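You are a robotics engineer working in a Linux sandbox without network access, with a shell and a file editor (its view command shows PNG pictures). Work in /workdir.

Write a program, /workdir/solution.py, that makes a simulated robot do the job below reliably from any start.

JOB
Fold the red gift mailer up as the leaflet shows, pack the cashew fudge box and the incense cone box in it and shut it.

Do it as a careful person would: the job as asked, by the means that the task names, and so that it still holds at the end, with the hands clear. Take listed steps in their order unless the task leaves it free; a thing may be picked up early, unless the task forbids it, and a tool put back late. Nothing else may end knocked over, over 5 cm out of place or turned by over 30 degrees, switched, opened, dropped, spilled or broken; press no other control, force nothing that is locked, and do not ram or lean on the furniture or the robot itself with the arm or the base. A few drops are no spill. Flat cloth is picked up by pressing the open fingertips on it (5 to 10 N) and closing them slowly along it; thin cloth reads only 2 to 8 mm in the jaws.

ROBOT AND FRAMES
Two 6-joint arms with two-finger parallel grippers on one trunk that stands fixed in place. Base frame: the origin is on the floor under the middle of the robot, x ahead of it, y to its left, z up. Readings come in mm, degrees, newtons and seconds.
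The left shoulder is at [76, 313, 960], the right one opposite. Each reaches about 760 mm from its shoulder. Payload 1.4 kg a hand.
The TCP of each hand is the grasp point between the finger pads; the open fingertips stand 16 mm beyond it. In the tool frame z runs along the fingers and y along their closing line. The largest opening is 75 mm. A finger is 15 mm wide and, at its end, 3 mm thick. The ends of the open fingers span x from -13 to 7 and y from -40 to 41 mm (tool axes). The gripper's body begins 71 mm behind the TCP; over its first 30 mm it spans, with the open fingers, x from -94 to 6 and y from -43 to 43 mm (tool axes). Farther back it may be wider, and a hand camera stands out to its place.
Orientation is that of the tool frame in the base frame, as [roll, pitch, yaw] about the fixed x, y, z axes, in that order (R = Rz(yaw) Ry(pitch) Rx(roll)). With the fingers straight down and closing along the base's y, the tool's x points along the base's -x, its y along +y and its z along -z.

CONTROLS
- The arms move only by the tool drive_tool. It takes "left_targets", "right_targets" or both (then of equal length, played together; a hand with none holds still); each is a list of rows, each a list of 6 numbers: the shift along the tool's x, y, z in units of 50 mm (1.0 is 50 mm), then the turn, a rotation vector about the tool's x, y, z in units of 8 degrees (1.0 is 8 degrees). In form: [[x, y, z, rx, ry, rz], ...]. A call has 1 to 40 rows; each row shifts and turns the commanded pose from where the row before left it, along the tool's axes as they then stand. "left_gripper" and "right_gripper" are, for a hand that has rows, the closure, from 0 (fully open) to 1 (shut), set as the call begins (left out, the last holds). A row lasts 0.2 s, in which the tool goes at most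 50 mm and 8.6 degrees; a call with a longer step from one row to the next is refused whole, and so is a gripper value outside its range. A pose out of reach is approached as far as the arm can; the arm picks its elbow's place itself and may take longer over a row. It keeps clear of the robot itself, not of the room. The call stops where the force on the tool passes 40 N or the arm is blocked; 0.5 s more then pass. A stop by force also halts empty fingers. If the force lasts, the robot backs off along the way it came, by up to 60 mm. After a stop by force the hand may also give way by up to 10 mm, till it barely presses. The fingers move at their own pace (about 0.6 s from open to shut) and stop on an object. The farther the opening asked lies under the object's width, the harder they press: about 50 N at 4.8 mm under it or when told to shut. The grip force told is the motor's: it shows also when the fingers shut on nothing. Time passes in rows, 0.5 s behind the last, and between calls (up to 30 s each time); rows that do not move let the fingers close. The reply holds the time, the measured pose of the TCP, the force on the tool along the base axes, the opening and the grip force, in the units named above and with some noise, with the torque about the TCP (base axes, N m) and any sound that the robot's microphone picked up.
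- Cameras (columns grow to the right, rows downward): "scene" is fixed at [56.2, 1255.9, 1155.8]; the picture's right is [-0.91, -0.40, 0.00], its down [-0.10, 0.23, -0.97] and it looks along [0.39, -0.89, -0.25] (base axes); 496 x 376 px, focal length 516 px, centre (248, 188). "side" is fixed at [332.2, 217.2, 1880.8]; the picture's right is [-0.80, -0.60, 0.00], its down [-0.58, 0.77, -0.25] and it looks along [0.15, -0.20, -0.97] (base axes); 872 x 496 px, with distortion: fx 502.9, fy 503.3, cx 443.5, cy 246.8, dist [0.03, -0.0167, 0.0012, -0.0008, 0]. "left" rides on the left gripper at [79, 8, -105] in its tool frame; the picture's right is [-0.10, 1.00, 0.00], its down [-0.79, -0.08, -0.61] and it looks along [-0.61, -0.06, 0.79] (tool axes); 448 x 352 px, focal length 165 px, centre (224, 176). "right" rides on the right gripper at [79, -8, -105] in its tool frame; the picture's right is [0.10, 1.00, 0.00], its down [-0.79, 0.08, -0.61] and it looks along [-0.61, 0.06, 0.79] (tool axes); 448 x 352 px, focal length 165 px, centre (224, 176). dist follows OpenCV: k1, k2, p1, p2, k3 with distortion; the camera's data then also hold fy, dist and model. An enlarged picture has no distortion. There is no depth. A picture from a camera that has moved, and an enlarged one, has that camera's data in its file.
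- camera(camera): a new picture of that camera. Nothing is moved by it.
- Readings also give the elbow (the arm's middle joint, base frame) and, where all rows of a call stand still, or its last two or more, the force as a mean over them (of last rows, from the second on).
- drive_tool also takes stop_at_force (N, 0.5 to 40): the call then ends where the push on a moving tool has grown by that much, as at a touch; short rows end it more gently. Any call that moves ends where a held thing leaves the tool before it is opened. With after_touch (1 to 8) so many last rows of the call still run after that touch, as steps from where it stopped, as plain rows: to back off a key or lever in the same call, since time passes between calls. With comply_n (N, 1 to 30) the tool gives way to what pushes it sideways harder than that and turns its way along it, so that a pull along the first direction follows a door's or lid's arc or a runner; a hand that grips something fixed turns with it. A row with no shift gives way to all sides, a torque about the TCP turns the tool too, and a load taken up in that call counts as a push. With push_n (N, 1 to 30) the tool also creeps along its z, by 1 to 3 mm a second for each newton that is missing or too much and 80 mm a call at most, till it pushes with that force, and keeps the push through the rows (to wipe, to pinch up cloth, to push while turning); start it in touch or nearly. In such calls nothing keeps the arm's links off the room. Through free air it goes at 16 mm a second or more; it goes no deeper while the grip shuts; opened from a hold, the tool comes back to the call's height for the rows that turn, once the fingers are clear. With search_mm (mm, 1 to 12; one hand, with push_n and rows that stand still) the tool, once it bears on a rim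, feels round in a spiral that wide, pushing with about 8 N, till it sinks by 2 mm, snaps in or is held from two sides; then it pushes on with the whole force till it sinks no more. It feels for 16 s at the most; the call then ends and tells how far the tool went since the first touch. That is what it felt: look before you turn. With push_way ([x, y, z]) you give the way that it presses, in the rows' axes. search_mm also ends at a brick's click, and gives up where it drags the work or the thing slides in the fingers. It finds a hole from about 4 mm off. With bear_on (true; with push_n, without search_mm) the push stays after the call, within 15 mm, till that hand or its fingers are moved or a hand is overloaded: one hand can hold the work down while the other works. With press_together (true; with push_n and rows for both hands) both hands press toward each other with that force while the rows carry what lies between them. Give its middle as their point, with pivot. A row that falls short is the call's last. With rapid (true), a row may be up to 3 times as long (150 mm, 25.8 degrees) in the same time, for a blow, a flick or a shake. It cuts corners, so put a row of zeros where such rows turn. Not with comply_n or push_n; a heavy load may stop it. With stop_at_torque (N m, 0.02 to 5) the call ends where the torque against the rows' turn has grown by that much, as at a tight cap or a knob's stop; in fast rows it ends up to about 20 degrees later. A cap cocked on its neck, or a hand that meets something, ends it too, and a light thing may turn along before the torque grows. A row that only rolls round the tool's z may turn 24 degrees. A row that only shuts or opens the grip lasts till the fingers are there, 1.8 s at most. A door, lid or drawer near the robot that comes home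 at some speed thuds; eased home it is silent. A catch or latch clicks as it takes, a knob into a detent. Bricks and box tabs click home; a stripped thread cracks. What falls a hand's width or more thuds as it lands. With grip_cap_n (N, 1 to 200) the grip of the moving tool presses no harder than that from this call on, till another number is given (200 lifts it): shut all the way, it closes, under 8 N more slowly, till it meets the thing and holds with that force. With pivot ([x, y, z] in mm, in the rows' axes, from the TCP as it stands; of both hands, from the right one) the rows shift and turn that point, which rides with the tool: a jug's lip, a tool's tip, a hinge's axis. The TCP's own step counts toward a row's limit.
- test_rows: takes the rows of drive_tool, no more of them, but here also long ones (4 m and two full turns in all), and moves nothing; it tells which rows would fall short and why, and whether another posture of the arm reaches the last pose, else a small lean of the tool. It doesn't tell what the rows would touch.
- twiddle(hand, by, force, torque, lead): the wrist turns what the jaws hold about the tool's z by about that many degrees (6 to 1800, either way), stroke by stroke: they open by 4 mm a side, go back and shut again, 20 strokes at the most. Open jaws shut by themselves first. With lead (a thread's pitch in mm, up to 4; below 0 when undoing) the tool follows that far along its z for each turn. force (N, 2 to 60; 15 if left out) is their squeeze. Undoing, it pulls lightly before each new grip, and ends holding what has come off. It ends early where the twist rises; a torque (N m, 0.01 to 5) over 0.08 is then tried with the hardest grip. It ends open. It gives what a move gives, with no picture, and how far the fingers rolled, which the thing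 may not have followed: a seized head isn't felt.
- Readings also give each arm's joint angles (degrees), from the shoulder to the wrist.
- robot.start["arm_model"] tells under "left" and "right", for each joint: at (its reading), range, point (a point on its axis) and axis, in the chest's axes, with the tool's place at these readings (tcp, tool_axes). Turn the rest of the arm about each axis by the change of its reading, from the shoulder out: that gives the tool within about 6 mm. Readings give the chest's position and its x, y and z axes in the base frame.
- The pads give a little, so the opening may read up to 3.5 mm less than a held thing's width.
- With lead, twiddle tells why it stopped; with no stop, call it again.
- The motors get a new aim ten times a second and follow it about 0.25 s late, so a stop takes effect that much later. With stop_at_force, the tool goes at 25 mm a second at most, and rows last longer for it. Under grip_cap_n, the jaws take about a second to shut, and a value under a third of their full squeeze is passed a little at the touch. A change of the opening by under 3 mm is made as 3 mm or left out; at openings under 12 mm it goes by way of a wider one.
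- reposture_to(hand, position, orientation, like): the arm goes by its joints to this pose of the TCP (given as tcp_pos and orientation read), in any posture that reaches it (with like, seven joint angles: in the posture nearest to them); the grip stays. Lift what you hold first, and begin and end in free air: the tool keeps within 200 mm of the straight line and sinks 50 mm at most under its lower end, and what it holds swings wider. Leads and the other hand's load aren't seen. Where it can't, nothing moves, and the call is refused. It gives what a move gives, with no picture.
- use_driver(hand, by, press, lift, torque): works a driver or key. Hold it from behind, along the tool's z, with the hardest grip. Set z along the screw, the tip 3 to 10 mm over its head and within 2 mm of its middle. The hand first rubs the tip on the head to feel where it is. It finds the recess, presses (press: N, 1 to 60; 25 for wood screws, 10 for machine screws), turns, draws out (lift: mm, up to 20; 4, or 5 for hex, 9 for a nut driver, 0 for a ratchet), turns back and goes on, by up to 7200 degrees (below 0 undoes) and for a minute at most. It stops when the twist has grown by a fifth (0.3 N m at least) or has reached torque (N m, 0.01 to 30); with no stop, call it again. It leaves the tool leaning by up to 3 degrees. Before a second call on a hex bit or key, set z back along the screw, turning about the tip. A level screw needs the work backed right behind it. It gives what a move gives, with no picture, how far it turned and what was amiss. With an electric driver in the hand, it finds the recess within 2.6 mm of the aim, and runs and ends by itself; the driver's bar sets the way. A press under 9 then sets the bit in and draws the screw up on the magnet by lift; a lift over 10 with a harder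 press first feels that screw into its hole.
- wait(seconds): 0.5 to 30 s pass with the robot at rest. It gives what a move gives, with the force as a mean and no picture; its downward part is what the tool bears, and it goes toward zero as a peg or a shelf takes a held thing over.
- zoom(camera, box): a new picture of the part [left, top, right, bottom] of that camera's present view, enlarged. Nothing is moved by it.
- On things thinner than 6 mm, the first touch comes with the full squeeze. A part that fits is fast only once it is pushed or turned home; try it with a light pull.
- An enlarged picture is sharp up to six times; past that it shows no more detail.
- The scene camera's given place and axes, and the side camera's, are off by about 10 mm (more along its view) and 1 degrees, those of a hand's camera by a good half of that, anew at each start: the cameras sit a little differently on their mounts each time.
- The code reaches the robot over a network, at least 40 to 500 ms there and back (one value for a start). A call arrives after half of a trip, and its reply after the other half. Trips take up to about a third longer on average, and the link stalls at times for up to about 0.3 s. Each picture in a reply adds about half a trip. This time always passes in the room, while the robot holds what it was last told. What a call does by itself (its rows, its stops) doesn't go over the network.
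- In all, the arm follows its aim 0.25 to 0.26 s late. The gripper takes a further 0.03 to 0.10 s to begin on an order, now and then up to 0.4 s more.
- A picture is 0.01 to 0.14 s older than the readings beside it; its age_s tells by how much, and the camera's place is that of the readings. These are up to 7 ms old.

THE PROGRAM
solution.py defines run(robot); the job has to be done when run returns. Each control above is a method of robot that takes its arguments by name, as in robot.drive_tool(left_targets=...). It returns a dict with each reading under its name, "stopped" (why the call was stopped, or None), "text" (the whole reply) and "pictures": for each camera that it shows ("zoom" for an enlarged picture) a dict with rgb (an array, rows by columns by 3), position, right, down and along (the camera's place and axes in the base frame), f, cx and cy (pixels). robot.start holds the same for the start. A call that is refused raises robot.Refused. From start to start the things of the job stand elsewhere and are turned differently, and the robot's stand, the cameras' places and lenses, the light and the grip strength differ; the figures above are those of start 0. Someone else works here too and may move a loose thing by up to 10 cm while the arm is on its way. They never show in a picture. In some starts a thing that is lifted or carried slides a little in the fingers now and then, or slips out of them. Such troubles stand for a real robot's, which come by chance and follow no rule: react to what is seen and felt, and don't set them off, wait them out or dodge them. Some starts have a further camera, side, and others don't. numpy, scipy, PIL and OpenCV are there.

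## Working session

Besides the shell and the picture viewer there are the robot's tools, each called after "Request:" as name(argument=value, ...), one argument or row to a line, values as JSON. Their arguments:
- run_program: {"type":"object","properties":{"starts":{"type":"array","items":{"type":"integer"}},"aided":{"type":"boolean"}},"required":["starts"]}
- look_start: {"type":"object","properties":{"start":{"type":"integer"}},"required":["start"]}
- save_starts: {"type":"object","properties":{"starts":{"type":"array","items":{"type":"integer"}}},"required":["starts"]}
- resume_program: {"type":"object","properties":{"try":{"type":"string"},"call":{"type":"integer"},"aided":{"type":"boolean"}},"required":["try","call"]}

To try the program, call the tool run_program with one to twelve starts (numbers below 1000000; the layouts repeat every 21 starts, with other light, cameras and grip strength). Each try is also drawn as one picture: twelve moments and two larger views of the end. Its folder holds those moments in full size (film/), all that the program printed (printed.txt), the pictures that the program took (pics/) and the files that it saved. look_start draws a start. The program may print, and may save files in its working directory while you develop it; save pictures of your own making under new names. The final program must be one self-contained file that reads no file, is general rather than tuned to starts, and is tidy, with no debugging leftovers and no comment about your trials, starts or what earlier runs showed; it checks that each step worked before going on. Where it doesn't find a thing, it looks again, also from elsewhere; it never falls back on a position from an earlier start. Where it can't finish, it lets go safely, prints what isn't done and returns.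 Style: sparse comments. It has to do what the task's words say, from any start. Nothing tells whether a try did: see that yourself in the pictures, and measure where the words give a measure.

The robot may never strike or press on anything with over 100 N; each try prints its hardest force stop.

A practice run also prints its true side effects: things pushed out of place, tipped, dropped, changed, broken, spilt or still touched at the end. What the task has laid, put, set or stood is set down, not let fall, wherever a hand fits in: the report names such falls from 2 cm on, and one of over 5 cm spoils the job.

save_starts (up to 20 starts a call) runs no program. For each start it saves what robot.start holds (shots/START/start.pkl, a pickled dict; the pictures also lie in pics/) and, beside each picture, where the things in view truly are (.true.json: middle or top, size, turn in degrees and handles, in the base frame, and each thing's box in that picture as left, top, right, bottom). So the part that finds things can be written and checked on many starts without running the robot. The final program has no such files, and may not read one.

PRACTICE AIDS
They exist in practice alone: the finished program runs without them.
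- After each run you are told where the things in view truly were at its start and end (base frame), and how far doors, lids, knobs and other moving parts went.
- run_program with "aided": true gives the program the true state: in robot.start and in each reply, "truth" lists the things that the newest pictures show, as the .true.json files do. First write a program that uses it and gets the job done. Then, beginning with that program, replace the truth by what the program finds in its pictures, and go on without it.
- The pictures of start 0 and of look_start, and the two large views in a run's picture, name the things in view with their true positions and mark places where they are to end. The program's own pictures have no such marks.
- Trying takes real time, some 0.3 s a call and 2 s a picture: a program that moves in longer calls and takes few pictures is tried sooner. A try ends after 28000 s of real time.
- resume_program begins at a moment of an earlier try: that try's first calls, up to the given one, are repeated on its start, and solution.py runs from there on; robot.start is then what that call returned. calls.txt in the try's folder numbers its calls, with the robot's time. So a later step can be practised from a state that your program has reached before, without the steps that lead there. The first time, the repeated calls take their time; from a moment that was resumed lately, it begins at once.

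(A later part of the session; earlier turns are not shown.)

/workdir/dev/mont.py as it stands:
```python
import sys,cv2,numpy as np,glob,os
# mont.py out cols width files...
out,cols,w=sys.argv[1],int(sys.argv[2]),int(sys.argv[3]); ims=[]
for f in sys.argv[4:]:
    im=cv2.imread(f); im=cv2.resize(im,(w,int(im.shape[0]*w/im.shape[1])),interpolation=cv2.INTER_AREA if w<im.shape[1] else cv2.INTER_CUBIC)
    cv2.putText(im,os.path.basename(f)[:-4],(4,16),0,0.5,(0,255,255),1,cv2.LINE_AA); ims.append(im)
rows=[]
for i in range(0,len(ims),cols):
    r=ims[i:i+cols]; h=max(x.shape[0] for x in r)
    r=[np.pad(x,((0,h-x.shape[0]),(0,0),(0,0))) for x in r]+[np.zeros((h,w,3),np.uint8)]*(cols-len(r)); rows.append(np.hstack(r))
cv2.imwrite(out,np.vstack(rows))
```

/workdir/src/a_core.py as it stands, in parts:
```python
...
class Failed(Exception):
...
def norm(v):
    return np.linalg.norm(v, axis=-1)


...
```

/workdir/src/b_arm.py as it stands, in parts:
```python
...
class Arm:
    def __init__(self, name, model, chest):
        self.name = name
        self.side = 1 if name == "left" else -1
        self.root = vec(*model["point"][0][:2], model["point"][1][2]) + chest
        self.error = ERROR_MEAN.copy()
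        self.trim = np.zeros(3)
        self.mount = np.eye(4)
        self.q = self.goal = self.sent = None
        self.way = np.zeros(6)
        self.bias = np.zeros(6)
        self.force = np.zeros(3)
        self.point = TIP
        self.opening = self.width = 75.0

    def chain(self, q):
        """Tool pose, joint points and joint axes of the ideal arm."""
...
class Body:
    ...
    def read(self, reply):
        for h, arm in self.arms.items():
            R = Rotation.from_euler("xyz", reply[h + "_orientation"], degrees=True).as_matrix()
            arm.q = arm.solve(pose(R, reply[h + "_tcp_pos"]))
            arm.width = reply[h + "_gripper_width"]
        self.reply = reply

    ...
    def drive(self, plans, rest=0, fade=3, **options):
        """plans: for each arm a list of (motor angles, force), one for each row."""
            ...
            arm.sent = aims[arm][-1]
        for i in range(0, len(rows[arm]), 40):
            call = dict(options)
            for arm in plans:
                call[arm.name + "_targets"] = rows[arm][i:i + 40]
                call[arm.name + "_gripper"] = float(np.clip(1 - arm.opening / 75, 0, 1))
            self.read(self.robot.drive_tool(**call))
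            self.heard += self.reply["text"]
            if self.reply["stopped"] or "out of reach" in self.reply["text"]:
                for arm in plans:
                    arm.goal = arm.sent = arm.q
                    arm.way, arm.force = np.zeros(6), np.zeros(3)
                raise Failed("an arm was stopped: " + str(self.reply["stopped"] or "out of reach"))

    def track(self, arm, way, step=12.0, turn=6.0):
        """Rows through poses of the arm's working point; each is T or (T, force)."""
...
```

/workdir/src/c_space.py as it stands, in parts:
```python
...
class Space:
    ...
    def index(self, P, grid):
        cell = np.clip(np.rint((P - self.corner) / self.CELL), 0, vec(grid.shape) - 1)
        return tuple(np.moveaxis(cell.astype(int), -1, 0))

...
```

```bash
cd /workdir; cat src/c_shape.py src/c_space.py src/f_job.py
```

```text
# ------------------------------------------------------------------ shapes

CARD = 3.0
SIDES = {"L": -1, "R": 1}
WALLS = {"F": -1, "B": 1}


def cut_blank():
    """Panels as (parent, hinge point, hinge axis, outline); x runs along the box and y toward the lid."""
    def mirrored(half):
        return half + [(-x, y) for x, y in half[::-1]]

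    ear = [(100.5, 65.3), (154, 65.3), (157.8, 69), (157.8, 106.3), (133, 120.3), (100.5, 122.3)]
    wing = [(92.8, 127.6), (100.2, 128.3), (109.5, 131.9), (118.5, 138.7), (128.5, 149.3), (138.6, 164.1),
            (146.3, 177.8), (146.3, 218.3), (92.8, 237.3)]
    cuts = {
        "base": (None, (0, 0), (1, 0), mirrored([(103.2, -61.5), (103.2, 61.5)])),
        "F": ("base", (0, -61.5), (-1, 0),
              mirrored([(3, -114.5), (8, -118), (10.5, -124.5), (100.5, -124.5), (100.5, -61.5)])),
        "B": ("base", (0, 61.5), (1, 0), mirrored([(100.5, 61.5), (100.5, 124.6)])),
        "lid": ("B", (0, 124.6), (1, 0), mirrored([(92.8, 124.6), (92.8, 244.1)])),
        "tuck": ("lid", (0, 244.1), (1, 0),
                 mirrored([(87.8, 244.1), (87.8, 279), (86.2, 287.4), (81.4, 294.4), (74.4, 299.2), (66, 300.8)]))}
    for n, s in SIDES.items():
        for name, parent, hinge, outline in (
                ("earF", "F", 99.9, vec(ear) * (1, -1)), ("earB", "B", 99.9, ear), ("wing", "lid", 92, wing),
                ("outer", "base", 103.2, [(103.2, -62), (166.3, -63), (166.3, 63), (103.2, 62)]),
                ("top", "outer" + n, 166.3, [(166.3, -59), (173.2, -58.7), (173.2, 58.7), (166.3, 59)]),
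                ("inner", "top" + n, 173.2, [(173.2, -58.7), (234.8, -56), (234.8, 56), (173.2, 58.7)])):
            cuts[name + n] = (parent, (s * hinge, 0), (0, -s), vec(outline) * (s, 1))
    panels = {}
    for name, (parent, hinge, axis, outline) in cuts.items():
        outline = vec(outline)
        outline = outline[::int(np.sign(cv2.contourArea(np.float32(outline), True)))]
        panels[name] = (parent, vec(*hinge, 0), vec(*axis, 0), np.c_[outline, np.zeros(len(outline))])
    return panels


PANELS = cut_blank()
CREASES = list(PANELS)[1:]


def panel_poses(folds, place=np.eye(4)):
    poses = {None: place @ shift(0, 0, CARD / 2)}
    for name, (parent, hinge, axis, _) in PANELS.items():
        R = about(int(axis[1] != 0), axis.sum() * folds.get(name, 0))
        poses[name] = poses[parent] @ pose(R, hinge - R @ hinge)
    return poses


def block(xs, ys, zs):
    return vec([(x, y, z) for x in xs for y in ys for z in zs])


def rod(a, b, radius):
    R = facing(b - a, (.3, .5, .8))
    ring = radius * about(2, np.arange(0, 360, 45))[:, :, 0] @ R.T
    return np.r_[a + ring, b + ring]


def hand_parts(opening):
    """Corners of the convex parts of a hand, in the tool's frame."""
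    cuts = [(16, -7, 3), (-6, -25, 5.5), (-27, -50, 13), (-46, -96, 22), (-65, -96, 23)]
    parts = [np.concatenate([block((x, 7), (s * opening / 2, s * (opening / 2 + y)), [z]) for z, x, y in pair])
             for s in (-1, 1) for pair in zip(cuts, cuts[1:])]
    return parts + [block((-95, 7), (-43, 43), (-60, -82)), block((-93, -70), (-15, 15), (-82, -104)),
                    block((-15, 70), (-12, 12), (-124, -110)), block((68, 102), (-20, 20), (-133, -96))]


def arm_parts(arm, q, opening):
    T = arm.tool(q)
    ideal, P, X = arm.chain(q)
    wrist = carry(T, WRIST)
    swivel = T[:3, :3] @ ideal[:3, :3].T @ X[4] * arm.side
    return [carry(T, part) for part in hand_parts(opening)] + [
        rod(carry(T, (-44, 0, -82)), carry(T, (-44, 0, -195)), 31), rod(wrist + 30 * swivel, wrist + 98 * swivel, 35),
        rod(wrist + 45 * swivel, P[3], 28), rod(P[3] - 36 * X[3], P[3] + 36 * X[3], 35),
        rod(P[3], P[2] + 60 * np.cross(unit(P[3] - P[2]), X[2]), 32), rod(P[2], P[1], 42)]


# -------------------------------------------------------------- free space

def panel_dots(outline, cell=5):
    (x0, y0, _), (x1, y1, _) = outline.min(0), outline.max(0)
    inside = [(x, y, 0) for x in np.arange(x0, x1, cell) for y in np.arange(y0, y1, cell)
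              if cv2.pointPolygonTest(np.float32(outline[:, :2]), (x, y), False) > 0]
    rim = [np.linspace(a, b, int(norm(b - a) / cell) + 2)[1:] for a, b in zip(outline, np.roll(outline, -1, 0))]
    return np.concatenate([inside] + rim)


PANEL_DOTS = {name: panel_dots(panel[3]) for name, panel in PANELS.items()}
BEAM = vec([(-80, -405, 700), (157, 405, 895)])


def hand_balls(opening):
    """Balls (x, y, z, radius) that cover a hand, in the tool's frame."""
    fingers = [(13, -8, 3, 3.5), (4, -17, 4.5, 5), (-7, -26, 6, 6), (-19, -41, 10, 7.5), (-33, -64, 16, 10),
               (-51, -96, 22, 13)]
    balls = [(x, s * (opening + thick) / 2, z, r) for z, back, thick, r in fingers for s in (-1, 1)
             for x in np.linspace(back + r, 8 - r, int((7 - back) / r / 1.5) + 1)]
    balls += [(x, y, -71, 14) for x in np.linspace(-83, -5, 5) for y in (-31, 0, 31)]
    balls += [(x, 0, -117, 13) for x in (0, 18, 36, 54)] + [(-44, 0, z, 33) for z in (-110, -140, -170)]
    return vec(balls + [(85, 0, -115, 27), (-80, 0, -93, 17)])


def arm_balls(arm, q, opening=None):
    """Centres and radii of balls that cover an arm, for one posture or many."""
    T, P, X = arm.chain(q + arm.slack(q, 0, arm.error))
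    P, X = np.moveaxis(P, -2, 0), np.moveaxis(X, -2, 0)
    hand = hand_balls(arm.opening if opening is None else opening)
    swivel = arm.side * X[4]
    rods = [(P[4] + 45 * swivel, P[4] + 72 * swivel, 38, 2), (P[4] + 45 * swivel, P[3], 28, 3),
            (P[3] - 14 * X[3], P[3] + 14 * X[3], 39, 2), (P[2], (P[1] + P[2]) / 2, 45, 4),
            (P[3], P[2] + 60 * np.cross(unit(P[3] - P[2]), X[2]), 34, 8)]
    links = np.concatenate([np.linspace(a, b, n, axis=-2) for a, b, _, n in rods], -2)
    centres = np.concatenate([hand[:, :3] @ np.swapaxes(T[..., :3, :3], -1, -2) + T[..., None, :3, 3], links], -2)
    return carry(arm.footing(arm.error), centres), np.r_[hand[:, 3], [r for _, _, r, n in rods for _ in range(n)]]


class Space:
    """How far an arm stays from the trunk, the table, given dots and the other arm in given postures."""

    CELL = 8
    FAR = 675

    def __init__(self, arm, table, dots, other=None, postures=()):
        self.arm, self.table = arm, table
        self.corner = vec(-40, -640, table - 16)
        cells = np.float32(self.corner) + self.CELL * np.moveaxis(np.indices((100, 180, 70), np.float32), 0, -1)
        free = np.ones(cells.shape[:3], bool)
        free[self.index(np.r_[dots, [self.corner]], free)] = False
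        for q in postures:
            for centre, radius in zip(*arm_balls(other, q)):
                near = tuple(slice(max(i - 7, 0), i + 8) for i in self.index(centre, free))
                free[near] &= norm(cells[near] - centre) > radius + 14
        self.field = distance_transform_edt(free, self.CELL)

    def index(self, P, grid):
        cell = np.clip(np.rint((P - self.corner) / self.CELL), 0, vec(grid.shape) - 1)
        return tuple(np.moveaxis(cell.astype(int), -1, 0))

    def distance(self, P):
        trunk = norm(P - np.clip(P, *BEAM)) - 8
        return np.minimum(self.field[self.index(P, self.field)], np.minimum(trunk, self.FAR - P[..., 0]))

    def clearance(self, q):
        P, radius = arm_balls(self.arm, q)
        return (np.minimum(self.distance(P), P[..., 2] - self.table - 22) - radius).min(-1)

    def route(self, start, end, margin=24):
        """A short way through the joints' space, as a list of stops."""
        rng = np.random.default_rng(0)
        size = vec(8, 7, 6, 4, 3, 1.5)
        ends = self.clearance(vec(start, end)) - 4
        best, via = np.inf, np.linspace(start, end, 4)[1:3]
        for spread in (0, 50, 120, 200, 120, 60, 200, 100, 40, 25):
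            jump = rng.normal(size=(80, 1, 6)) + 0.6 * rng.normal(size=(80, 2, 6))
            vias = np.clip(via + spread * jump[:80 if spread else 1] / size, LOWEST + 2, HIGHEST - 2)
            stops = np.concatenate([0 * vias[:, :1] + start, vias, 0 * vias[:, :1] + end], 1)
            q = np.linspace(stops[:, :-1], stops[:, 1:], 15, axis=2).reshape(len(stops), -1, 6)
            need = np.minimum(ends[0] + 0.1 * norm((q - start) * size), ends[1] + 0.1 * norm((q - end) * size))
            lack = np.maximum(np.minimum(need, margin) - self.clearance(q), 0)
            cost = norm(np.diff(stops, axis=1) * size).sum(1) + 60 * lack.max(1) + 10 * lack.sum(1)
            k = cost.argmin()
            if cost[k] < best:
                best, via, worst = cost[k], vias[k], lack[k].max()
            if worst == 0 and spread < 100:
                break
        if worst > 0.7 * margin:
            raise Failed(f"no free way for the {self.arm.name} arm")
        return [*via, end]


def crowding(arm, T, card, table, others):
    """How much room the arm lacks with its working point at the poses T; only the fingertips may touch."""
    q = arm.angles(T @ shift(-arm.point))
    P, radius = arm_balls(arm, q)
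    wish = radius + np.interp(radius, (3.5, 5, 6, 10, 14), (-9, -1, 2.5, 8, 13))
    lacks = [wish + CARD / 2 - card.query(P, distance_upper_bound=62)[0], 1.3 * (wish + table - P[..., 2] + 4 * (radius > 7)),
             0.7 * (radius + 24 - norm(P - np.clip(P, *BEAM))),
             1.3 * (vec(10, 10, 20, 12, 10, 10) - np.minimum(q - LOWEST, HIGHEST - q))]
    lacks += [0.6 * (radius + size + 30 - tree.query(P, distance_upper_bound=125)[0]) for size, tree in others]
    return sum(np.maximum(lack.max(-1), 0) ** 2 for lack in lacks)


def ease(arm, poses, mailers, other, postures, freedom=30):
    """Turn the hand away from the wished poses, smoothly and as little as gives it room."""
    rng = np.random.default_rng(0)
    cards = [cKDTree(mailer.dots()) for mailer in mailers]
    P, radius = arm_balls(other, vec(postures))
    others = [(size, cKDTree(P[:, (radius > low) & (radius <= high)].reshape(-1, 3)))
              for low, size, high in ((0, 7, 10), (10, 14, 20), (20, 31, 33), (33, 38, 99))]
    wished = vec(poses)[:, None]
    turns = np.zeros((len(poses), 3))
    for spread in freedom * vec(1, 0.45, 0.2):
        tries = turns[:, None] + unit(rng.normal(size=(160, 3))) * np.linspace(0, 1, 160)[:, None] ** 0.45 * spread
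        choices = wished @ pose(rot(tries.reshape(-1, 3)).reshape(len(poses), -1, 3, 3))
        total, before = np.zeros(1), []
        for i, card in enumerate(cards):
            steps = total + (norm(tries[i, :, None] - tries[i - 1]) / 6) ** 2 * (i > 0)
            before.append(steps.argmin(1))
            total = (steps.min(1) + (norm(tries[i]) / 10) ** 2
                     + crowding(arm, choices[i], card, mailers[i].place[2, 3], others))
        picks = [total.argmin()]
        for links in before[:0:-1]:
            picks.insert(0, links[picks[0]])
        turns = tries[range(len(picks)), picks]
    return choices[range(len(picks)), picks]


# ----------------------------------------------------------------- the job

def lean(toward, tilt, edge):
    """Tool axes: fingers down, their ends tilted toward one bearing and their straight edge facing another."""
    return rot(tilt * vec(sind(toward), -cosd(toward), 0)) @ facing(-EZ, (cosd(edge), sind(edge), 0))


class Job:
    def __init__(self, robot):
        self.body = Body(robot)
        self.mailer = None

    def at(self, p, R, force=None):
        """A pose, and the force to push with, given in the mailer's frame."""
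        T = self.mailer.place @ pose(R, p)
        return T if force is None else (T, self.mailer.place[:3, :3] @ vec(force))

    def look(self, arms=None, **doubts):
        views = [take_view(self.body, arm) for arm in arms or self.body.arms.values()]
        self.mailer, share = fit_mailer(views, self.mailer, doubts)

    def travel(self, arm, T):
        """Bring the arm's working point to a pose through free air."""
        end = arm.angles(T @ shift(-arm.point))
        if room_in_joints(end) < -3:
            raise Failed(f"a place is beyond the {arm.name} arm's reach")
        self.go(arm, end)

    def space(self, arm, dots=np.zeros((0, 3)), postures=None):
        other = self.body.other(arm)
        return Space(arm, self.mailer.place[2, 3], dots, other, [other.goal] if postures is None else postures)

    def go(self, arm, q):
        self.body.swing({arm: self.space(arm, self.mailer.dots()).route(arm.goal, q)}, rest=1)
```

```bash
cd /workdir; cat dev/mk.py dev/hooks.py dev/aid.py dev/last.sh; cat dev/dry.py
```

```text
# mk.py runfile [RUN TAG] : build a dev solution.py (optionally resuming a checkpoint)
import sys,glob,base64,re,json,os
os.chdir('/workdir')
s=''.join(open(f).read() for f in sorted(glob.glob('src/*.py')))+'\n'+open('dev/aid.py').read()+open('dev/hooks.py').read()
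if len(sys.argv)>2:
    f=sorted(glob.glob(f'runs/{sys.argv[2]}*/ck_{sys.argv[3]}_*.bin'))[-1]; n=int(f[:-4].split('_')[-1]); d=os.path.dirname(f); st=d.split('start')[1]
    s+=f"N0={n}\nSTATE='{base64.b64encode(open(f,'rb').read()).decode()}'\n"; print('resume',d[5:],n)
else: s+="N0=0\nSTATE=None\n"
open('solution.py','w').write(s+open(sys.argv[1]).read())
_begin=begin
def begin(robot):
    global CAMS
    _begin(robot)
    if not STATE: J.cams={k:dict(p,rgb=np.zeros(p['rgb'].shape[:2],bool)) for k,p in robot.start['pictures'].items()}
    CAMS=J.cams
    return J
_fit=fit_mailer
def fit_mailer(views,mailer,*a,**k):
    out=_fit(views,mailer,*a,**k)
    dump(dict(views=[(np.uint8(v.rgb),v.f,v.centre,v.T,v.hidden) for v in views],guess=mailer,args=a,out=out,truth=r.truth,fresh=r.fresh),f'fit_{r.n:03d}.bin')
    log(r.n,'fit',mline(out[0]),'q=%.2f'%out[1]); return out
def go(**k):
    b.swing({b.arms[h]:[b.arms[h].angles(T@shift(-b.arms[h].point))] for h,T in k.items()},1)
def tipzoom(a,half=36):
    v=View(CAMS[a.name]); v.T=a.eye(); x,y=v.project(a.at())
    r.zoom(camera=a.name,box=[int(x-half),int(y-half*.786),int(x+half),int(y+half*.786)]); log(r.n,'tip',' '.join(f"{k}={r.truth[k]['now']:.1f}" for k in SH.values() if k in r.fresh and abs(r.truth[k]["now"])>=.5))
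import pickle, time
np.set_printoptions(precision=1, suppress=True, linewidth=220)
SH={'front wall':'F','back wall':'B','lid':'lid','tuck flap':'tuck','left lid wing':'wingL','right lid wing':'wingR','left front ear':'earFL','right front ear':'earFR','left back ear':'earBL','right back ear':'earBR','left outer wall':'outerL','right outer wall':'outerR','left wall top':'topL','right wall top':'topR','left inner wall':'innerL','right inner wall':'innerR'}
class Spy:
    def __init__(s,robot,n=0): s.r=robot; s.start=robot.start; s.Refused=robot.Refused; s.n=n; s.truth={}; s.fresh=set(); s.note(robot.start); s.t0=time.time()
    def note(s,r):
        s.fresh=set()
        for t in r.get('truth') or []:
            k=SH.get(t['name'][16:],t['name']); s.truth[k]=t; s.fresh.add(k)
    def __getattr__(s,name):
        def f(**k):
            r=getattr(s.r,name)(**k); s.n+=1; s.note(r)
            if name in('drive_tool','reposture_to','wait'):
                odd=[l for l in r['text'].split('\n') if not l.startswith(('clock','left_','right_','chest','left joints','right joints'))]
                if odd: log('  !!',s.n,odd)
            return r
        return f
    def mailer(s):
        t=s.truth['red gift mailer']; return flat_pose(*t['centre'][:2],t['yaw'],740)
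    def line(s,keys=None):
        if 'red gift mailer' not in s.truth: return ''
        t=s.truth['red gift mailer']
        return f"M{[int(x) for x in t['centre']]} {t['yaw']:.0f} t{t['tilt']} "+' '.join(f"{k}={s.truth[k]['now']:.0f}"+('' if k in s.fresh else '?') for k in SH.values() if k in s.truth and (k in keys if keys else abs(s.truth[k]['now'])>=1))
_LOG=open('log.txt','w')
def log(*a): print(*a,file=_LOG,flush=True)
def zoom_at(robot,c,name,P,half):
    d=vec(P)-c['position']; z=d@c['along']
    x=c['cx']+c['f']*(d@c['right'])/z; y=c['cy']+c['f']*(d@c['down'])/z; H,W=c['rgb'].shape[:2]
    b=min(half*c['f']/z,H/2); a=b*W/H
    x=np.clip(x,a,W-a); y=np.clip(y,b,H-b)
    return robot.zoom(camera=name,box=[int(x-a),int(y-b),int(x+a),int(y+b)])
import io, base64, zlib
class _Pk(pickle.Pickler):
    def persistent_id(s,o):
        if isinstance(o,Spy): return '@robot'
        if isinstance(o,type) and o.__module__==Failed.__module__ and globals().get(o.__name__) is o: return o.__name__
class _Un(pickle.Unpickler):
    def persistent_load(s,n): return s.robot if n=='@robot' else globals()[n]
def dump(o,name):
    f=io.BytesIO(); _Pk(f).dump(o); open(name,'wb').write(zlib.compress(f.getvalue(),1))
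def undump(data,robot=None):
    u=_Un(io.BytesIO(zlib.decompress(data))); u.robot=robot; return u.load()
def ck(tag):
    dump(J,f'ck_{tag}_{r.n}.bin'); log('== ck',tag,r.n,f'{time.time()-r.t0:.0f}s')
def begin(robot):
    global r,J,b,L,R
    r=Spy(robot,N0)
    J=undump(base64.b64decode(STATE),r) if STATE else Job(r)
    b=J.body; L,R=b.left,b.right
    if STATE: b.read(robot.start)
    return J
def sh(a,tag=''):
    M=J.mailer.place
    log(r.n,tag,a.name[0],carry(inv(M),carry(a.tool(a.goal),a.point)),carry(inv(M),a.at()),'F',M[:3,:3].T@a.push(),'w',a.width)
def snap(u=0,v=0,h=40,half=170,cam='scene'):
    zoom_at(r,CAMS[cam],cam,carry(J.mailer.place,(u,v,h)),half); log(r.n,'snap',' '.join(f"{k}={r.truth[k]['now']:.0f}" for k in SH.values() if k in r.fresh and abs(r.truth[k]["now"])>=.5))
def mline(m):
    return f"{m.place[:3,3]} {yaw_of(m.place):.1f} "+' '.join(f'{k}={v:.0f}' for k,v in m.folds.items() if abs(v)>=1.5)
def show(*a,**k): pass
def dbg(*a): pass
#!/bin/bash
# last.sh [N cols width] : log + montage of the last N pictures of the newest run (RUN=... to choose)
d=$(ls -d /workdir/runs/${RUN}* | tail -1); echo $d; [ -z "$Q" ] && cat $d/log.txt; rm -f /tmp/m.png
p=$(ls $d/pics/*.png 2>/dev/null | grep -v /000_ | grep "${G:-.}" | tail -${1:-6})
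[ -n "$p" ] && python3 /workdir/dev/mont.py /tmp/m.png ${2:-3} ${3:-448} $p
true
# dry run of a resumed dev solution.py: ideal robot, no physics; prints joint room and gaps for each drive
import os,sys,pickle,traceback
os.chdir('/tmp'); SRC=open('/workdir/solution.py').read(); exec(compile(SRC,'solution','exec')); _sh=sheet if 'sheet' in dir() else None
exec(open('/workdir/dev/geo.py').read())
class Fake:
    class Refused(Exception): pass
    start=pickle.load(open('/workdir/shots/0/start.pkl','rb'))
    def __getattr__(s,n): return lambda **k:dict(s.start,text='clock',stopped=None)
Body.read=lambda s,reply:None
IMS=[]; V='-v' in sys.argv
def where():
    return '<'.join(f'{f.name}:{f.lineno}' for f in traceback.extract_stack()[::-1] if f.filename=='solution' and f.name not in('move','swing','track'))
def drive(s,plans,rest=0,**o):
    n=max(len(p) for p in plans.values()); g=(999,); t=(999,); room=(999,)
    for i in range(n):
        for a,p in plans.items():
            if p: a.q,a.force=p[min(i,len(p)-1)]; a.goal=a.sent=a.q; m=np.minimum(a.q-LOWEST,HIGHEST-a.q); room=min(room,(round(m.min()),a.name[0]+str(m.argmin()+1)))
        if i%2==0 or i==n-1:
            P=[arm_parts(a,a.q,a.opening) for a in s.arms.values()]; g=min(g,apart(*P),*[apart(p[:-1],[block((-75,156),(-400,400),(830,895))])[:2]+('BEAM',) for p in P])
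            t=min([t]+[(round(p[:,2].min()-J.mailer.place[2,3]),k) for Q in P for k,p in zip(PN,Q) if k not in('f0','f1')])
    for a in plans:
        a.width=max(a.opening,2.5); lag=a.command(a.q,a.force)-a.q; D=inv(a.chain(a.q)[0])@a.chain(a.q+lag)[0]
        if abs(lag).max()>14: print(where(),'LAG',a.name,lag.round(),round(norm(D[:3,3])),round(norm(rotvec(D[:3,:3]))))
    if n and (V or room[0]<3 or g[0]<20 or t[0]<12): print(where(),'room',*room,'| arms',*g,'| table',*t)
Body.drive=drive
_tr=Body.track
def track(s,*a,**k):
    global room_in_joints
    f=room_in_joints; room_in_joints=lambda q:np.zeros(1)
    try: return _tr(s,*a,**k)
    finally: room_in_joints=f
Body.track=track
Job.look=lambda s,*a,**k:None
def say(*a): print(*a)
def show(tag='',only=None,**folds):
    P=[arm_parts(a,a.q,a.opening) for a in (L,R)]; f=J.mailer.folds|folds
    print(tag,*[{k:f'{g}{n}' for k,(g,n) in gaps(p,f,J.mailer.place,7).items() if n!='f0'} for p,a in zip(P,(L,R)) if only in(a,None)]); IMS.append(draw(P,f,J.mailer.place,eye=eval(os.environ.get('EYE','(1,.1,.35)'))))
def snap(*a,**k): pass
tipzoom=snap
def ck(t): pass
def dbg(n,l,W):
    Q=J.mailer.place[:3,:3].T@vec(W)[:,:3,:3]; print(n,"lack %.1f"%l,*["(%.0f,%.0f,%.0f)"%(atand(q[1,2],q[0,2]),np.degrees(np.arccos(-q[2,2])),atand(q[1,0],q[0,0])) for q in Q])
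def now(k): return J.mailer.folds[k]
def see(*a): pass
def need(**k): J.mailer.folds|={n:v+10 for n,v in k.items()}
try: run(Fake()); print('dry ok')
except Exception: traceback.print_exc()
if IMS: sheet(IMS)
```

```bash
cd /workdir; d=$(ls -d runs/069*); cat $d/log.txt; tail -5 $d/calls.txt | cut -c1-300; cat $d/printed.txt | tail -8; ls $d/pics
```

```text
308 snap F=90 B=86 tuck=1 wingL=1 earFL=90 earBL=90 outerL=90 topL=70 topR=1 innerL=109 innerR=1
[404.5 199.3 740.3] -93.0 F=90 B=86 earFL=90 earBL=90 outerL=90 topL=70 innerL=109 earFR=86 earBR=90 outerR=40
  !! 311 ['stopped in row 3 (left hand): the held thing left the tool; the commanded pose is now the measured one']
307 598.5 s drive_tool
308 598.6 s zoom
309 600.0 s drive_tool
310 602.6 s drive_tool
311 604.3 s drive_tool
    b.grip(A,o,6); rep('shut')
    ~~~~~~^^^^^^^
  File "solution.py", line 362, in grip
    self.drive({arm: []}, rest, **options)
    ~~~~~~~~~~^^^^^^^^^^^^^^^^^^^^^^^^^^^^
  File "solution.py", line 308, in drive
    raise Failed("an arm was stopped: " + str(self.reply["stopped"] or "out of reach"))
<run_path>.Failed: an arm was stopped: stopped in row 3 (left hand): the held thing left the tool; the commanded pose is now the measured one
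364_zoom.json
364_zoom.png
```

```bash
cd /workdir; cat src/d_sight.py src/e_gauge.py
```

```text
# ------------------------------------------------------------------- sight

class Mailer:
    def __init__(self, place, folds=None):
        self.place = place
        self.folds = dict.fromkeys(CREASES, 0.0) | (folds or {})

    def bent(self, **folds):
        return Mailer(self.place, self.folds | folds)

    def poses(self):
        return panel_poses(self.folds, self.place)

    def dots(self, names=PANELS):
        poses = self.poses()
        return np.concatenate([carry(poses[name], PANEL_DOTS[name]) for name in names])


def rim_points():
    """Points along the panels' edges: the panel's number, the place and the edge's direction."""
    rows = []
    for i, (name, (_, _, _, outline)) in enumerate(PANELS.items()):
        for a, b in zip(outline, np.roll(outline, -1, 0)):
            n = max(1, int(norm(b - a) / 5))
            for p in a + np.outer(np.arange(n) + 0.5, b - a) / n:
                if abs(p[0]) < 234 or not 18 < abs(p[1]) < 46:
                    rows.append((i, p, unit(b - a)))
    return [np.array(column) for column in zip(*rows)]


RIM_PANEL, RIM, RIM_WAY = rim_points()


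def on_panels(poses, panel, points, w=1):
    T = np.array([poses[name] for name in PANELS])[panel]
    return (T[:, :3, :3] @ points[..., None])[..., 0] + w * T[:, :3, 3]


def redness(rgb):
    r, g, b = np.moveaxis(rgb, -1, 0)
    return (r - 1.6 * g + 0.6 * np.minimum(b, g)) / (r + g + b + 30)


def sample(image, xy, outside=0):
    xy = np.float32(np.clip(xy, -9, 9999))
    return cv2.remap(image, xy.reshape(-1, xy.shape[-2], 2), None, cv2.INTER_LINEAR,
                     borderValue=outside).reshape(xy.shape[:-1] + image.shape[2:])


class View:
    def __init__(self, picture):
        self.rgb = np.float32(picture["rgb"])
        self.f = picture["f"]
        self.centre = vec(picture["cx"], picture["cy"]) - 0.5
        self.T = pose(facing(picture["along"], picture["right"]), picture["position"])
        self.hidden = np.zeros(self.rgb.shape[:2], np.uint8)

    def project(self, P, T=None):
        d = carry(inv(self.T if T is None else T), P)
        return d[..., :2] / np.maximum(d[..., 2:], 1e-3) * self.f + self.centre

    def rays(self, xy):
        xy = (vec(xy) - self.centre) / self.f
        return np.concatenate([xy, np.ones_like(xy[..., :1])], -1) @ self.T[:3, :3].T

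    def paint(self, image, corners, convex=False):
        """Fill a polygon or a convex body, cut off just ahead of the camera."""
        d = carry(inv(self.T), corners)
        ahead = d[:, 2] > 8
        if not ahead.all():
            pairs = np.argwhere(np.outer(ahead, ~ahead)) if convex else [(i - 1, i) for i in range(len(d))]
            kept = []
            for i, j in pairs:
                if ahead[i]:
                    kept.append(d[i])
                if ahead[i] != ahead[j]:
                    kept.append(d[i] + (d[j] - d[i]) * (8 - d[i, 2]) / (d[j, 2] - d[i, 2]))
            d = vec(kept)
        if len(d):
            xy = np.int32(8 * (d[:, :2] / d[:, 2:] * self.f + self.centre))
            cv2.fillPoly(image, [cv2.convexHull(xy) if convex else xy], 255, shift=3)

    def hide(self, parts, margin):
        self.hidden[:] = 0
        for part in parts:
            self.paint(self.hidden, part, convex=True)
        self.hidden = cv2.dilate(self.hidden, np.ones((2 * margin + 1,) * 2, np.uint8))

    def sees(self, xy):
        return sample(self.hidden, xy, 255) == 0

    def rim(self, poses):
        """The outer one of the two edges of each cut, with its pixel and outward direction."""
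        faces = [RIM + (0, 0, z) for z in (CARD / 2, -CARD / 2)]
        P = [on_panels(poses, RIM_PANEL, p) for p in faces]
        x = [self.project(p) for p in P]
        along = unit(self.project(P[0] + on_panels(poses, RIM_PANEL, RIM_WAY, 0)) - x[0])
        n = along[:, ::-1] * (1, -1)
        out = self.project(P[0] + on_panels(poses, RIM_PANEL, np.cross(RIM_WAY, EZ), 0)) - x[0]
        n *= np.sign((out * n).sum(1))[:, None]
        upper = (((x[0] - x[1]) * n).sum(1) > 0)[:, None]
        return np.where(upper, *faces), np.where(upper, *x), n

    def match_outline(self, poses, reach):
        """Pair points of the mailer's silhouette with the nearest end of the red."""
        shape = np.zeros_like(self.hidden)
        for name, panel in PANELS.items():
            self.paint(shape, carry(poses[name], panel[3]))
        local, x, n = self.rim(poses)
        probes = x[:, None] + vec(2, 4, 6)[:, None] * n[:, None]
        chosen = np.flatnonzero(self.sees(x) & (sample(shape, probes) < 128).all(1))
        if not len(chosen):
            return RIM_PANEL[chosen], local[chosen], x[chosen], n[chosen], 0
        x, n = x[chosen], n[chosen]
        s = np.arange(-reach - 3, reach + 3.01, 0.5)
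        line = x[:, None] + s[:, None] * n[:, None]
        rgb, seen = sample(self.rgb, line), self.sees(line)
        red, green, level = redness(rgb), rgb[..., 1], rgb @ (1, -1.6, 0.6)
        drop = np.maximum(level[:, :-2] - level[:, 2:], 0)
        score = drop[:, 5:-5] * ((red[:, 2:-10] > 0.17) & (red[:, 10:-2] < 0.12) & seen[:, :-12] & seen[:, 12:]
                                 & (green[:, 12:] > 1.1 * green[:, :-12]))
        k = (score * (1 - 0.5 * (s[6:-6] / reach) ** 2)).argmax(1)
        rows = np.arange(len(k))
        weight = drop[rows[:, None], k[:, None] + np.arange(2, 9)] ** 2 + 1e-9
        found = x + (s[k + 6] + 0.5 * weight @ np.arange(-3, 4) / weight.sum(1))[:, None] * n
        ok = score[rows, k] > 3
        return RIM_PANEL[chosen][ok], local[chosen][ok], found[ok], n[ok], len(chosen)


def robust_step(miss, x, spread, scale):
    """One Gauss-Newton step with outliers weighed down and x held to zero within spread."""
    e = miss(x)
    J = np.stack([(miss(x + d) - e) / 0.01 for d in 0.01 * np.eye(len(x))], -1)
    step = np.zeros(len(x))
    for wide in (8, 4, 2, 1, 1, 1):
        w = 1 / ((wide * scale) ** 2 + (e + J @ step) ** 2)
        H = J.T @ (J * w[:, None]) + np.diag(spread ** -2.0)
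        step = -np.linalg.solve(H, J.T @ (w * e) + x / spread ** 2)
    return x + step, H, e + J @ step


def locate_camera(view, mailer, reaches=(24, 18, 12, 8, 5, 3, 3)):
    """Correct a view's pose by the mailer; tells how well that pins it, or None."""
    poses, guess, x = mailer.poses(), view.T, np.zeros(6)
    for reach in reaches:
        panel, local, found, n, sought = view.match_outline(poses, reach)
        if len(panel) < 40:
            break
        P = on_panels(poses, panel, local)
        x, H, e = robust_step(lambda d: ((view.project(P, guess @ nudge(d)) - found) * n).sum(1),
                              x, vec(20, 20, 20, 5, 5, 5), reach / 8)
        view.T = guess @ nudge(x)
    else:
        if (np.abs(e) < 1).sum() > max(60, 0.6 * sought):
            return H
    view.T = guess


def table_grid(z, cell):
    x, y = np.meshgrid(np.arange(0, 1000, cell), np.arange(-700, 900, cell))
    return np.stack([x, y, z + 0 * x], -1)


def spot_blank(view, z, cell=8):
    """The flat blank's rough place in one view, and how well it fits."""
    grid = table_grid(z, cell)
    xy = view.project(grid)
    red = np.float32(view.sees(xy) * np.where(redness(sample(view.rgb, xy)) > 0.16, 1, -1))
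    half, best = 350 // cell, (0, None)
    for yaw in range(0, 360, 5):
        shape = np.zeros((2 * half + 1,) * 2, np.float32)
        for panel in PANELS.values():
            cv2.fillPoly(shape, [np.int32(8 * ((panel[3] @ about(2, yaw).T)[:, :2] / cell + half))], 1, shift=3)
        pattern = 2 * shape - cv2.dilate(shape, cv2.getStructuringElement(cv2.MORPH_ELLIPSE, (11, 11)))
        score = cv2.filter2D(red, -1, pattern / np.abs(pattern).sum(), borderType=cv2.BORDER_CONSTANT)
        at = np.unravel_index(score.argmax(), score.shape)
        if score[at] > best[0]:
            best = score[at], flat_pose(*grid[at][:2], yaw, z)
    return best


APEX = vec([(6.5, -38.2, 16), (6.5, 38.2, 16)])


def find_fingertips(views, mount):
    """Pixels of the open fingers' ends, which stay dark whatever passes behind them."""
    bright = np.quantile([view.rgb @ (1, 0, -0.8) for view in views], 0.6, axis=0).astype(np.float32)
    view, tips = views[0], []
    for apex in APEX:
        x = view.project(apex, mount)
        ahead = unit(x - view.project(apex + (0, apex[1] / 12, -20), mount))
        a, b = np.meshgrid(np.arange(-28, 28, 0.25), np.arange(-34, 20, 0.25))
        xy = x + a[..., None] * ahead[::-1] * (1, -1) + b[..., None] * ahead
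        patch = sample(bright, xy)
        dark = np.uint8(patch < (np.quantile(patch, 0.04) + np.quantile(patch, 0.55)) / 2)
        labels = cv2.connectedComponents(dark)[1]
        finger = labels == 1 + np.bincount(labels[0], minlength=2)[1:].argmax()
        if not finger.any() or finger[-1].any():
            return None
        end = b[finger].max()
        tips.append(xy[finger & (b > end - 2)].mean(0) + 0.75 * ahead)
    return vec(tips)


def fit_mailer(views, guess, doubts, reaches=(24, 18, 12, 8, 5, 3, 3)):
    """The mailer's place and folds that best explain the views, and the share of its edges found."""
    names = list(doubts)
    spread = np.r_[30, 30, 15, [doubts[name] for name in names], [0.3] * 2 * len(views)]

    def state(x):
        return Mailer(guess.place @ flat_pose(*x[:3]),
                      guess.folds | {name: guess.folds[name] + d for name, d in zip(names, x[3:])})

    def miss(x):
        poses, out = state(x).poses(), []
        for view, slip, (panel, local, found, n, _) in zip(views, x[3 + len(names):].reshape(-1, 2), matches):
            out.append((((view.project(on_panels(poses, panel, local)) - found) * 165 / view.f + slip) * n).sum(1))
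        return np.concatenate(out)

    x = np.zeros(len(spread))
    for reach in reaches:
        matches = [view.match_outline(state(x).poses(), reach) for view in views]
        x, _, e = robust_step(miss, x, spread, reach / 8)
    return state(x), (np.abs(e) < 1).sum() / max(100, sum(match[-1] for match in matches))


# ------------------------------------------------------------- calibration

PARK = vec(0, -25, 110, 72, 90, 0)


def take_view(body, arm, margin=4):
    view = View(body.robot.camera(camera=arm.name)["pictures"][arm.name])
    view.T = arm.eye()
    other = body.other(arm)
    view.hide([carry(arm.tool(), part) for part in hand_parts(arm.width)[:-2]]
              + arm_parts(arm, arm.q, arm.width)[-6:] + arm_parts(other, other.q, other.width), margin)
    return view


def viewpoints(arm, mailer, lens, count):
    """Postures, as unlike as may be, from which the hand's camera sees the blank."""
    table = mailer.place[2, 3]
    hull = np.r_[block((-96, 7), (-60, 60), (-82, 16)), block([102], (-20, 20), (-133, -96))]

    def safe(q):
        T = arm.chain(q)[0]
        P = hull @ np.swapaxes(T[..., :3, :3], -1, -2) + T[..., None, :3, 3]
        x, y, z = np.moveaxis(P, -1, 0)
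        return ((z > table + 70) & (x < 590) & (arm.side * y > -120) & ((x > 190) | (z > arm.root[2] + 40))).all(-1)

    q = np.random.default_rng(1).uniform((-45, 0, 32, 0, 40, -105), (70, 85, 140, 80, 140, 105), (20000, 6))
    q = q[safe(q) & (arm.chain(q)[0][:, 2, 3] < table + 190)]
    rim = carry(mailer.place, RIM[::12])
    eyes = arm.chain(q)[0] @ arm.mount
    worth = vec([lens.sees(lens.project(rim, T)).mean() - norm(rim - T[:3, 3]).mean() / 1500 for T in eyes])
    q = q[np.argsort(-worth)[:len(q) // 3]]
    tour = [arm.goal]
    for _ in range(count):
        novelty = norm((q[:, None] - tour) / (30, 30, 40, 25, 25, 70)).min(1)
        tour += [next((stop for stop in q[np.argsort(-novelty)] if safe(np.linspace(tour[-1], stop, 12)[1:]).all()),
                      tour[-1])]
    return tour[1:]


class Gauge:
    """Learns the true geometry of the arms from what their cameras see of the blank."""

    def __init__(self, body):
        self.body = body
        self.places = []
        self.sights = {arm: [] for arm in body.arms.values()}
        self.tips = {}

    def note(self, arm, view, mailer):
        H = locate_camera(view, mailer)
        if H is not None:
            doubt = 6 * np.linalg.inv(H) + np.diag(vec(.5, .5, .5, .15, .15, .15) ** 2)
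            self.sights[arm].append((arm.q, arm.way[0], len(self.places) - 1, inv(mailer.place) @ view.T,
                                     np.linalg.cholesky(np.linalg.inv(doubt)).T))
        return H is not None

    def misfit(self, arm, error, places):
        out = [(error - ERROR_MEAN) / ERROR_SPREAD]
        if self.sights[arm]:
            q, way, which, seen, weight = (np.array(column) for column in zip(*self.sights[arm]))
            D = inv(places[which] @ seen) @ arm.model(q, way, error) @ arm.mount @ nudge(error[24:])
            out.append((weight @ np.c_[D[:, :3, 3], rotvec(D[:, :3, :3])][..., None]).ravel())
        if arm in self.tips:
            lens, pixels = self.tips[arm]
            out.append((lens.project(APEX, arm.mount @ nudge(error[24:])) - pixels).ravel() / 0.25)
        return np.concatenate(out)

    def solve(self):
        """Fit both arms and the places where the blank has lain; gives its present place."""
        arms, n = list(self.sights), len(ERROR_MEAN)

        def places(x):
            return np.array([flat_pose(*p) for p in x[2 * n:].reshape(-1, 4)])

        def misfit(x):
            return np.concatenate([self.misfit(arm, x[i * n:i * n + n], places(x)) for i, arm in enumerate(arms)])

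        x = np.concatenate([arm.error for arm in arms] + [(*T[:2, 3], yaw_of(T), T[2, 3]) for T in self.places])
        x = least_squares(misfit, x, loss="soft_l1", f_scale=3, x_scale="jac", max_nfev=10, ftol=1e-3).x
        for i, arm in enumerate(arms):
            arm.error = x[i * n:i * n + n]
        self.places = list(places(x))
        return self.places[-1]

    def tour(self, arm, mailer, lens, count):
        views = []
        for q in viewpoints(arm, mailer, lens, count):
            self.body.swing({arm: [q]}, rest=1)
            views.append(take_view(self.body, arm, 12))
            if self.note(arm, views[-1], mailer) and len(self.sights[arm]) in (2, 4):
                mailer.place = self.solve()
        self.solve()
        tips = find_fingertips(views, arm.mount @ nudge(arm.error[24:]))
        if tips is not None:
            self.tips[arm] = lens, tips
        self.body.swing({arm: [np.r_[arm.goal[0], PARK[1:]], PARK]})
        mailer.place = self.solve()

    def calibrate(self):
        body = self.body
        arms = sorted(body.arms.values(), key=lambda arm: arm.side * arm.at()[1])
        for arm in arms:
            body.reposture(arm, PARK)
        lenses = {arm: take_view(body, arm, 12) for arm in arms}
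        score, place = max((spot_blank(view, 740) for view in lenses.values()), key=lambda found: found[0])
        mailer = Mailer(place)
        self.places.append(place)
        for arm in body.arms.values():
            self.note(arm, lenses[arm], mailer)
        mailer.place = self.solve()
        for arm in body.arms.values():
            self.tour(arm, mailer, lenses[arm], 10)
        return mailer
```

```bash
cd /workdir
python3 - <<'E'
s=open('src/b_arm.py').read()
old=s[s.index('            if self.reply["stopped"] or "out of reach"'):s.index('    def track(')]
new='''            reason = self.reply["stopped"] or "out of reach" * ("out of reach" in self.reply["text"])
            if reason:
                for arm in plans:
                    arm.sent = arm.q
                if "left the tool" in reason and not any(arm.laden for arm in plans):
                    return self.drive({arm: plan[np.argmin([norm(q - arm.q) for q, _ in plan] + [np.inf]):]
                                       for arm, plan in plans.items()}, rest, fade, **options)
                for arm in plans:
                    arm.goal, arm.way, arm.force = arm.q, np.zeros(6), np.zeros(3)
                raise Failed("an arm " + reason)

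'''
s=s.replace(old,new).replace("        self.opening = self.width = 75.0\n","        self.opening = self.width = 75.0\n        self.laden = False\n")
open('src/b_arm.py','w').write(s)
s=open('dev/hooks.py').read()
s+="Arm.laden=False\n"
open('dev/hooks.py','w').write(s)
E
python3 dev/mk.py /tmp/r.py 065 L
```

```text
resume 065_start28 307
```

Request:
resume_program(
  try="065_start28",
  call=307,
  aided=true,
)

```text
start 28: the program ran to its end; ended at 626 s after 23 calls; force stops 0; side effects: none; picture: runs/070_start28/film.png
truly, at the start (base frame, mm): red gift mailer middle [498.0, 224.0, 741.0], turned -60.0 degrees; cashew fudge box middle [391.0, -28.0, 753.0], turned 169.0 degrees; red gift mailer inside top [502.0, 226.0, 743.0], turned -60.0 degrees; incense cone box middle [376.0, -120.0, 752.0], turned 174.0 degrees; red gift mailer left front ear middle [355.0, 288.0, 741.0], turned to -0.0 degrees (shut 90.0, open 0.0); red gift mailer front wall middle [418.0, 177.0, 741.0], turned to 0.0 degrees (shut 90.0, open 0.0); red gift mailer left outer wall middle [431.0, 341.0, 741.0], turned to 0.0 degrees (shut 90.0, open 0.0); red gift mailer left wall top middle [413.0, 371.0, 741.0], turned to 0.0 degrees (shut 90.0, open 0.0); red gift mailer left inner wall middle [396.0, 400.0, 741.0], turned to 0.0 degrees (shut 90.0, open 0.0); red gift mailer left back ear middle [514.0, 380.0, 741.0], turned to 0.0 degrees (shut 90.0, open 0.0); red gift mailer right front ear middle [483.0, 67.0, 741.0], turned to -0.0 degrees (shut 90.0, open 0.0); red gift mailer back wall middle [579.0, 270.0, 741.0], turned to -0.0 degrees (shut 90.0, open 0.0); red gift mailer right outer wall middle [566.0, 107.0, 741.0], turned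 to 0.0 degrees (shut 90.0, open 0.0); red gift mailer right wall top middle [583.0, 77.0, 741.0], turned to 0.0 degrees (shut 90.0, open 0.0); gold gift tray middle [384.0, -72.0, 746.0], turned 171.0 degrees; red gift mailer left lid wing middle [601.0, 416.0, 741.0], turned to 0.0 degrees (shut 90.0, open 0.0)
truly, at the end (base frame, mm): red gift mailer middle [401.0, 197.0, 741.0], turned -94.0 degrees; cashew fudge box middle [391.0, -28.0, 753.0], turned 169.0 degrees; red gift mailer inside top [404.0, 197.0, 743.0], turned -94.0 degrees; incense cone box middle [376.0, -120.0, 752.0], turned 174.0 degrees; red gift mailer left wall top middle [407.0, 297.0, 805.0], turned to 80.8 degrees (shut 90.0, open 0.0); red gift mailer left lid wing middle [474.0, 308.0, 865.0], turned to 1.4 degrees (shut 90.0, open 0.0); red gift mailer left inner wall middle [407.0, 293.0, 775.0], turned to 98.5 degrees (shut 90.0, open 0.0); red gift mailer left outer wall middle [408.0, 301.0, 773.0], turned to 89.6 degrees (shut 90.0, open 0.0); red gift mailer left front ear middle [373.0, 300.0, 772.0], turned to 89.5 degrees (shut 90.0, open 0.0); red gift mailer left back ear middle [442.0, 295.0, 773.0], turned to 89.5 degrees (shut 90.0, open 0.0); red gift mailer lid middle [467.0, 193.0, 864.0], turned to -0.3 degrees (shut 90.0, open 0.0); red gift mailer front wall middle [339.0, 202.0, 773.0], turned to 88.9 degrees (shut 90.0, open 0.0); red gift mailer back wall middle [463.0, 193.0, 773.0], turned to 87.9 degrees (shut 90.0, open 0.0); red gift mailer tuck flap middle [470.0, 193.0, 952.0], turned to 1.3 degrees (shut 90.0, open 0.0); red gift mailer right inner wall middle [388.0, 17.0, 806.0], turned to 1.2 degrees (shut 90.0, open 0.0); red gift mailer right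 lid wing middle [458.0, 78.0, 865.0], turned to 1.1 degrees (shut 90.0, open 0.0)
truly, parts that move: red gift mailer left front ear turns from 90 (shut) to 0 (open) degrees: -0 at the start, -0 to 89.6 on the way, 89.5 at the end; red gift mailer front wall turns from 90 (shut) to 0 (open) degrees: 0 at the start, 0 to 89.8 on the way, 88.9 at the end; red gift mailer left outer wall turns from 90 (shut) to 0 (open) degrees: 0 at the start, 0 to 89.9 on the way, 89.6 at the end; red gift mailer left wall top turns from 90 (shut) to 0 (open) degrees: 0 at the start, 0 to 80.9 on the way, 80.8 at the end; red gift mailer left inner wall turns from 90 (shut) to 0 (open) degrees: 0 at the start, 0 to 109.1 on the way, 98.5 at the end; red gift mailer left back ear turns from 90 (shut) to 0 (open) degrees: 0 at the start, 0 to 89.6 on the way, 89.5 at the end; red gift mailer right front ear turns from 90 (shut) to 0 (open) degrees: -0 at the start, -0 to 85.6 on the way, 84.5 at the end; red gift mailer back wall turns from 90 (shut) to 0 (open) degrees: -0 at the start, -0 to 87.9 on the way, 87.9 at the end
```

```bash
cd /workdir; G=zoom dev/last.sh 6 3 400
```

```text
/workdir/runs/070_start28
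308 snap F=90 B=86 tuck=1 wingL=1 earFL=90 earBL=90 outerL=90 topL=70 topR=1 innerL=109 innerR=1
[404.5 199.3 740.3] -93.0 F=90 B=86 earFL=90 earBL=90 outerL=90 topL=70 innerL=109 earFR=86 earBR=90 outerR=40
  !! 311 ['stopped in row 3 (left hand): the held thing left the tool; the commanded pose is now the measured one']
313 shut 2,-3,36 [ 0. -1.  1.] 8.5 53.1 M[400, 198, 742] -94 t0 F=89 B=86 outerL=90 topL=76 innerL=105
315 8 2,-4,33 [ -0.   6. -21.] 8.5 53.5 M[400, 198, 742] -94 t0 F=89 B=86 outerL=90 topL=76 innerL=105
317 18 2,-9,28 [  0.   4. -28.] 8.5 53.3 M[400, 198, 742] -94 t0 F=89 B=86 outerL=90 topL=76 innerL=105
322 shut 2,-0,38 [-0.  1. -2.] 9.2 11.5 M[400, 197, 742] -94 t0 F=89 B=86 outerL=90 topL=76 innerL=104
  !! 323 ['heard: click, click']
324 8 3,-1,31 [ -0.   4. -17.] 9.2 14.9 M[400, 197, 742] -94 t0 F=89 B=88 outerL=90 topL=81 innerL=99
326 18 4,-5,19 [ -0.  -1. -15.] 9.2 14.4 M[400, 197, 742] -94 t0 F=89 B=88 outerL=90 topL=81 innerL=99
330 free 4,-2,101 [-0. -0. -0.] 32.2 0.1 M[401, 197, 741] -94 t0 F=89 B=88 outerL=90 topL=81 innerL=98
== ck L 330 48s
```

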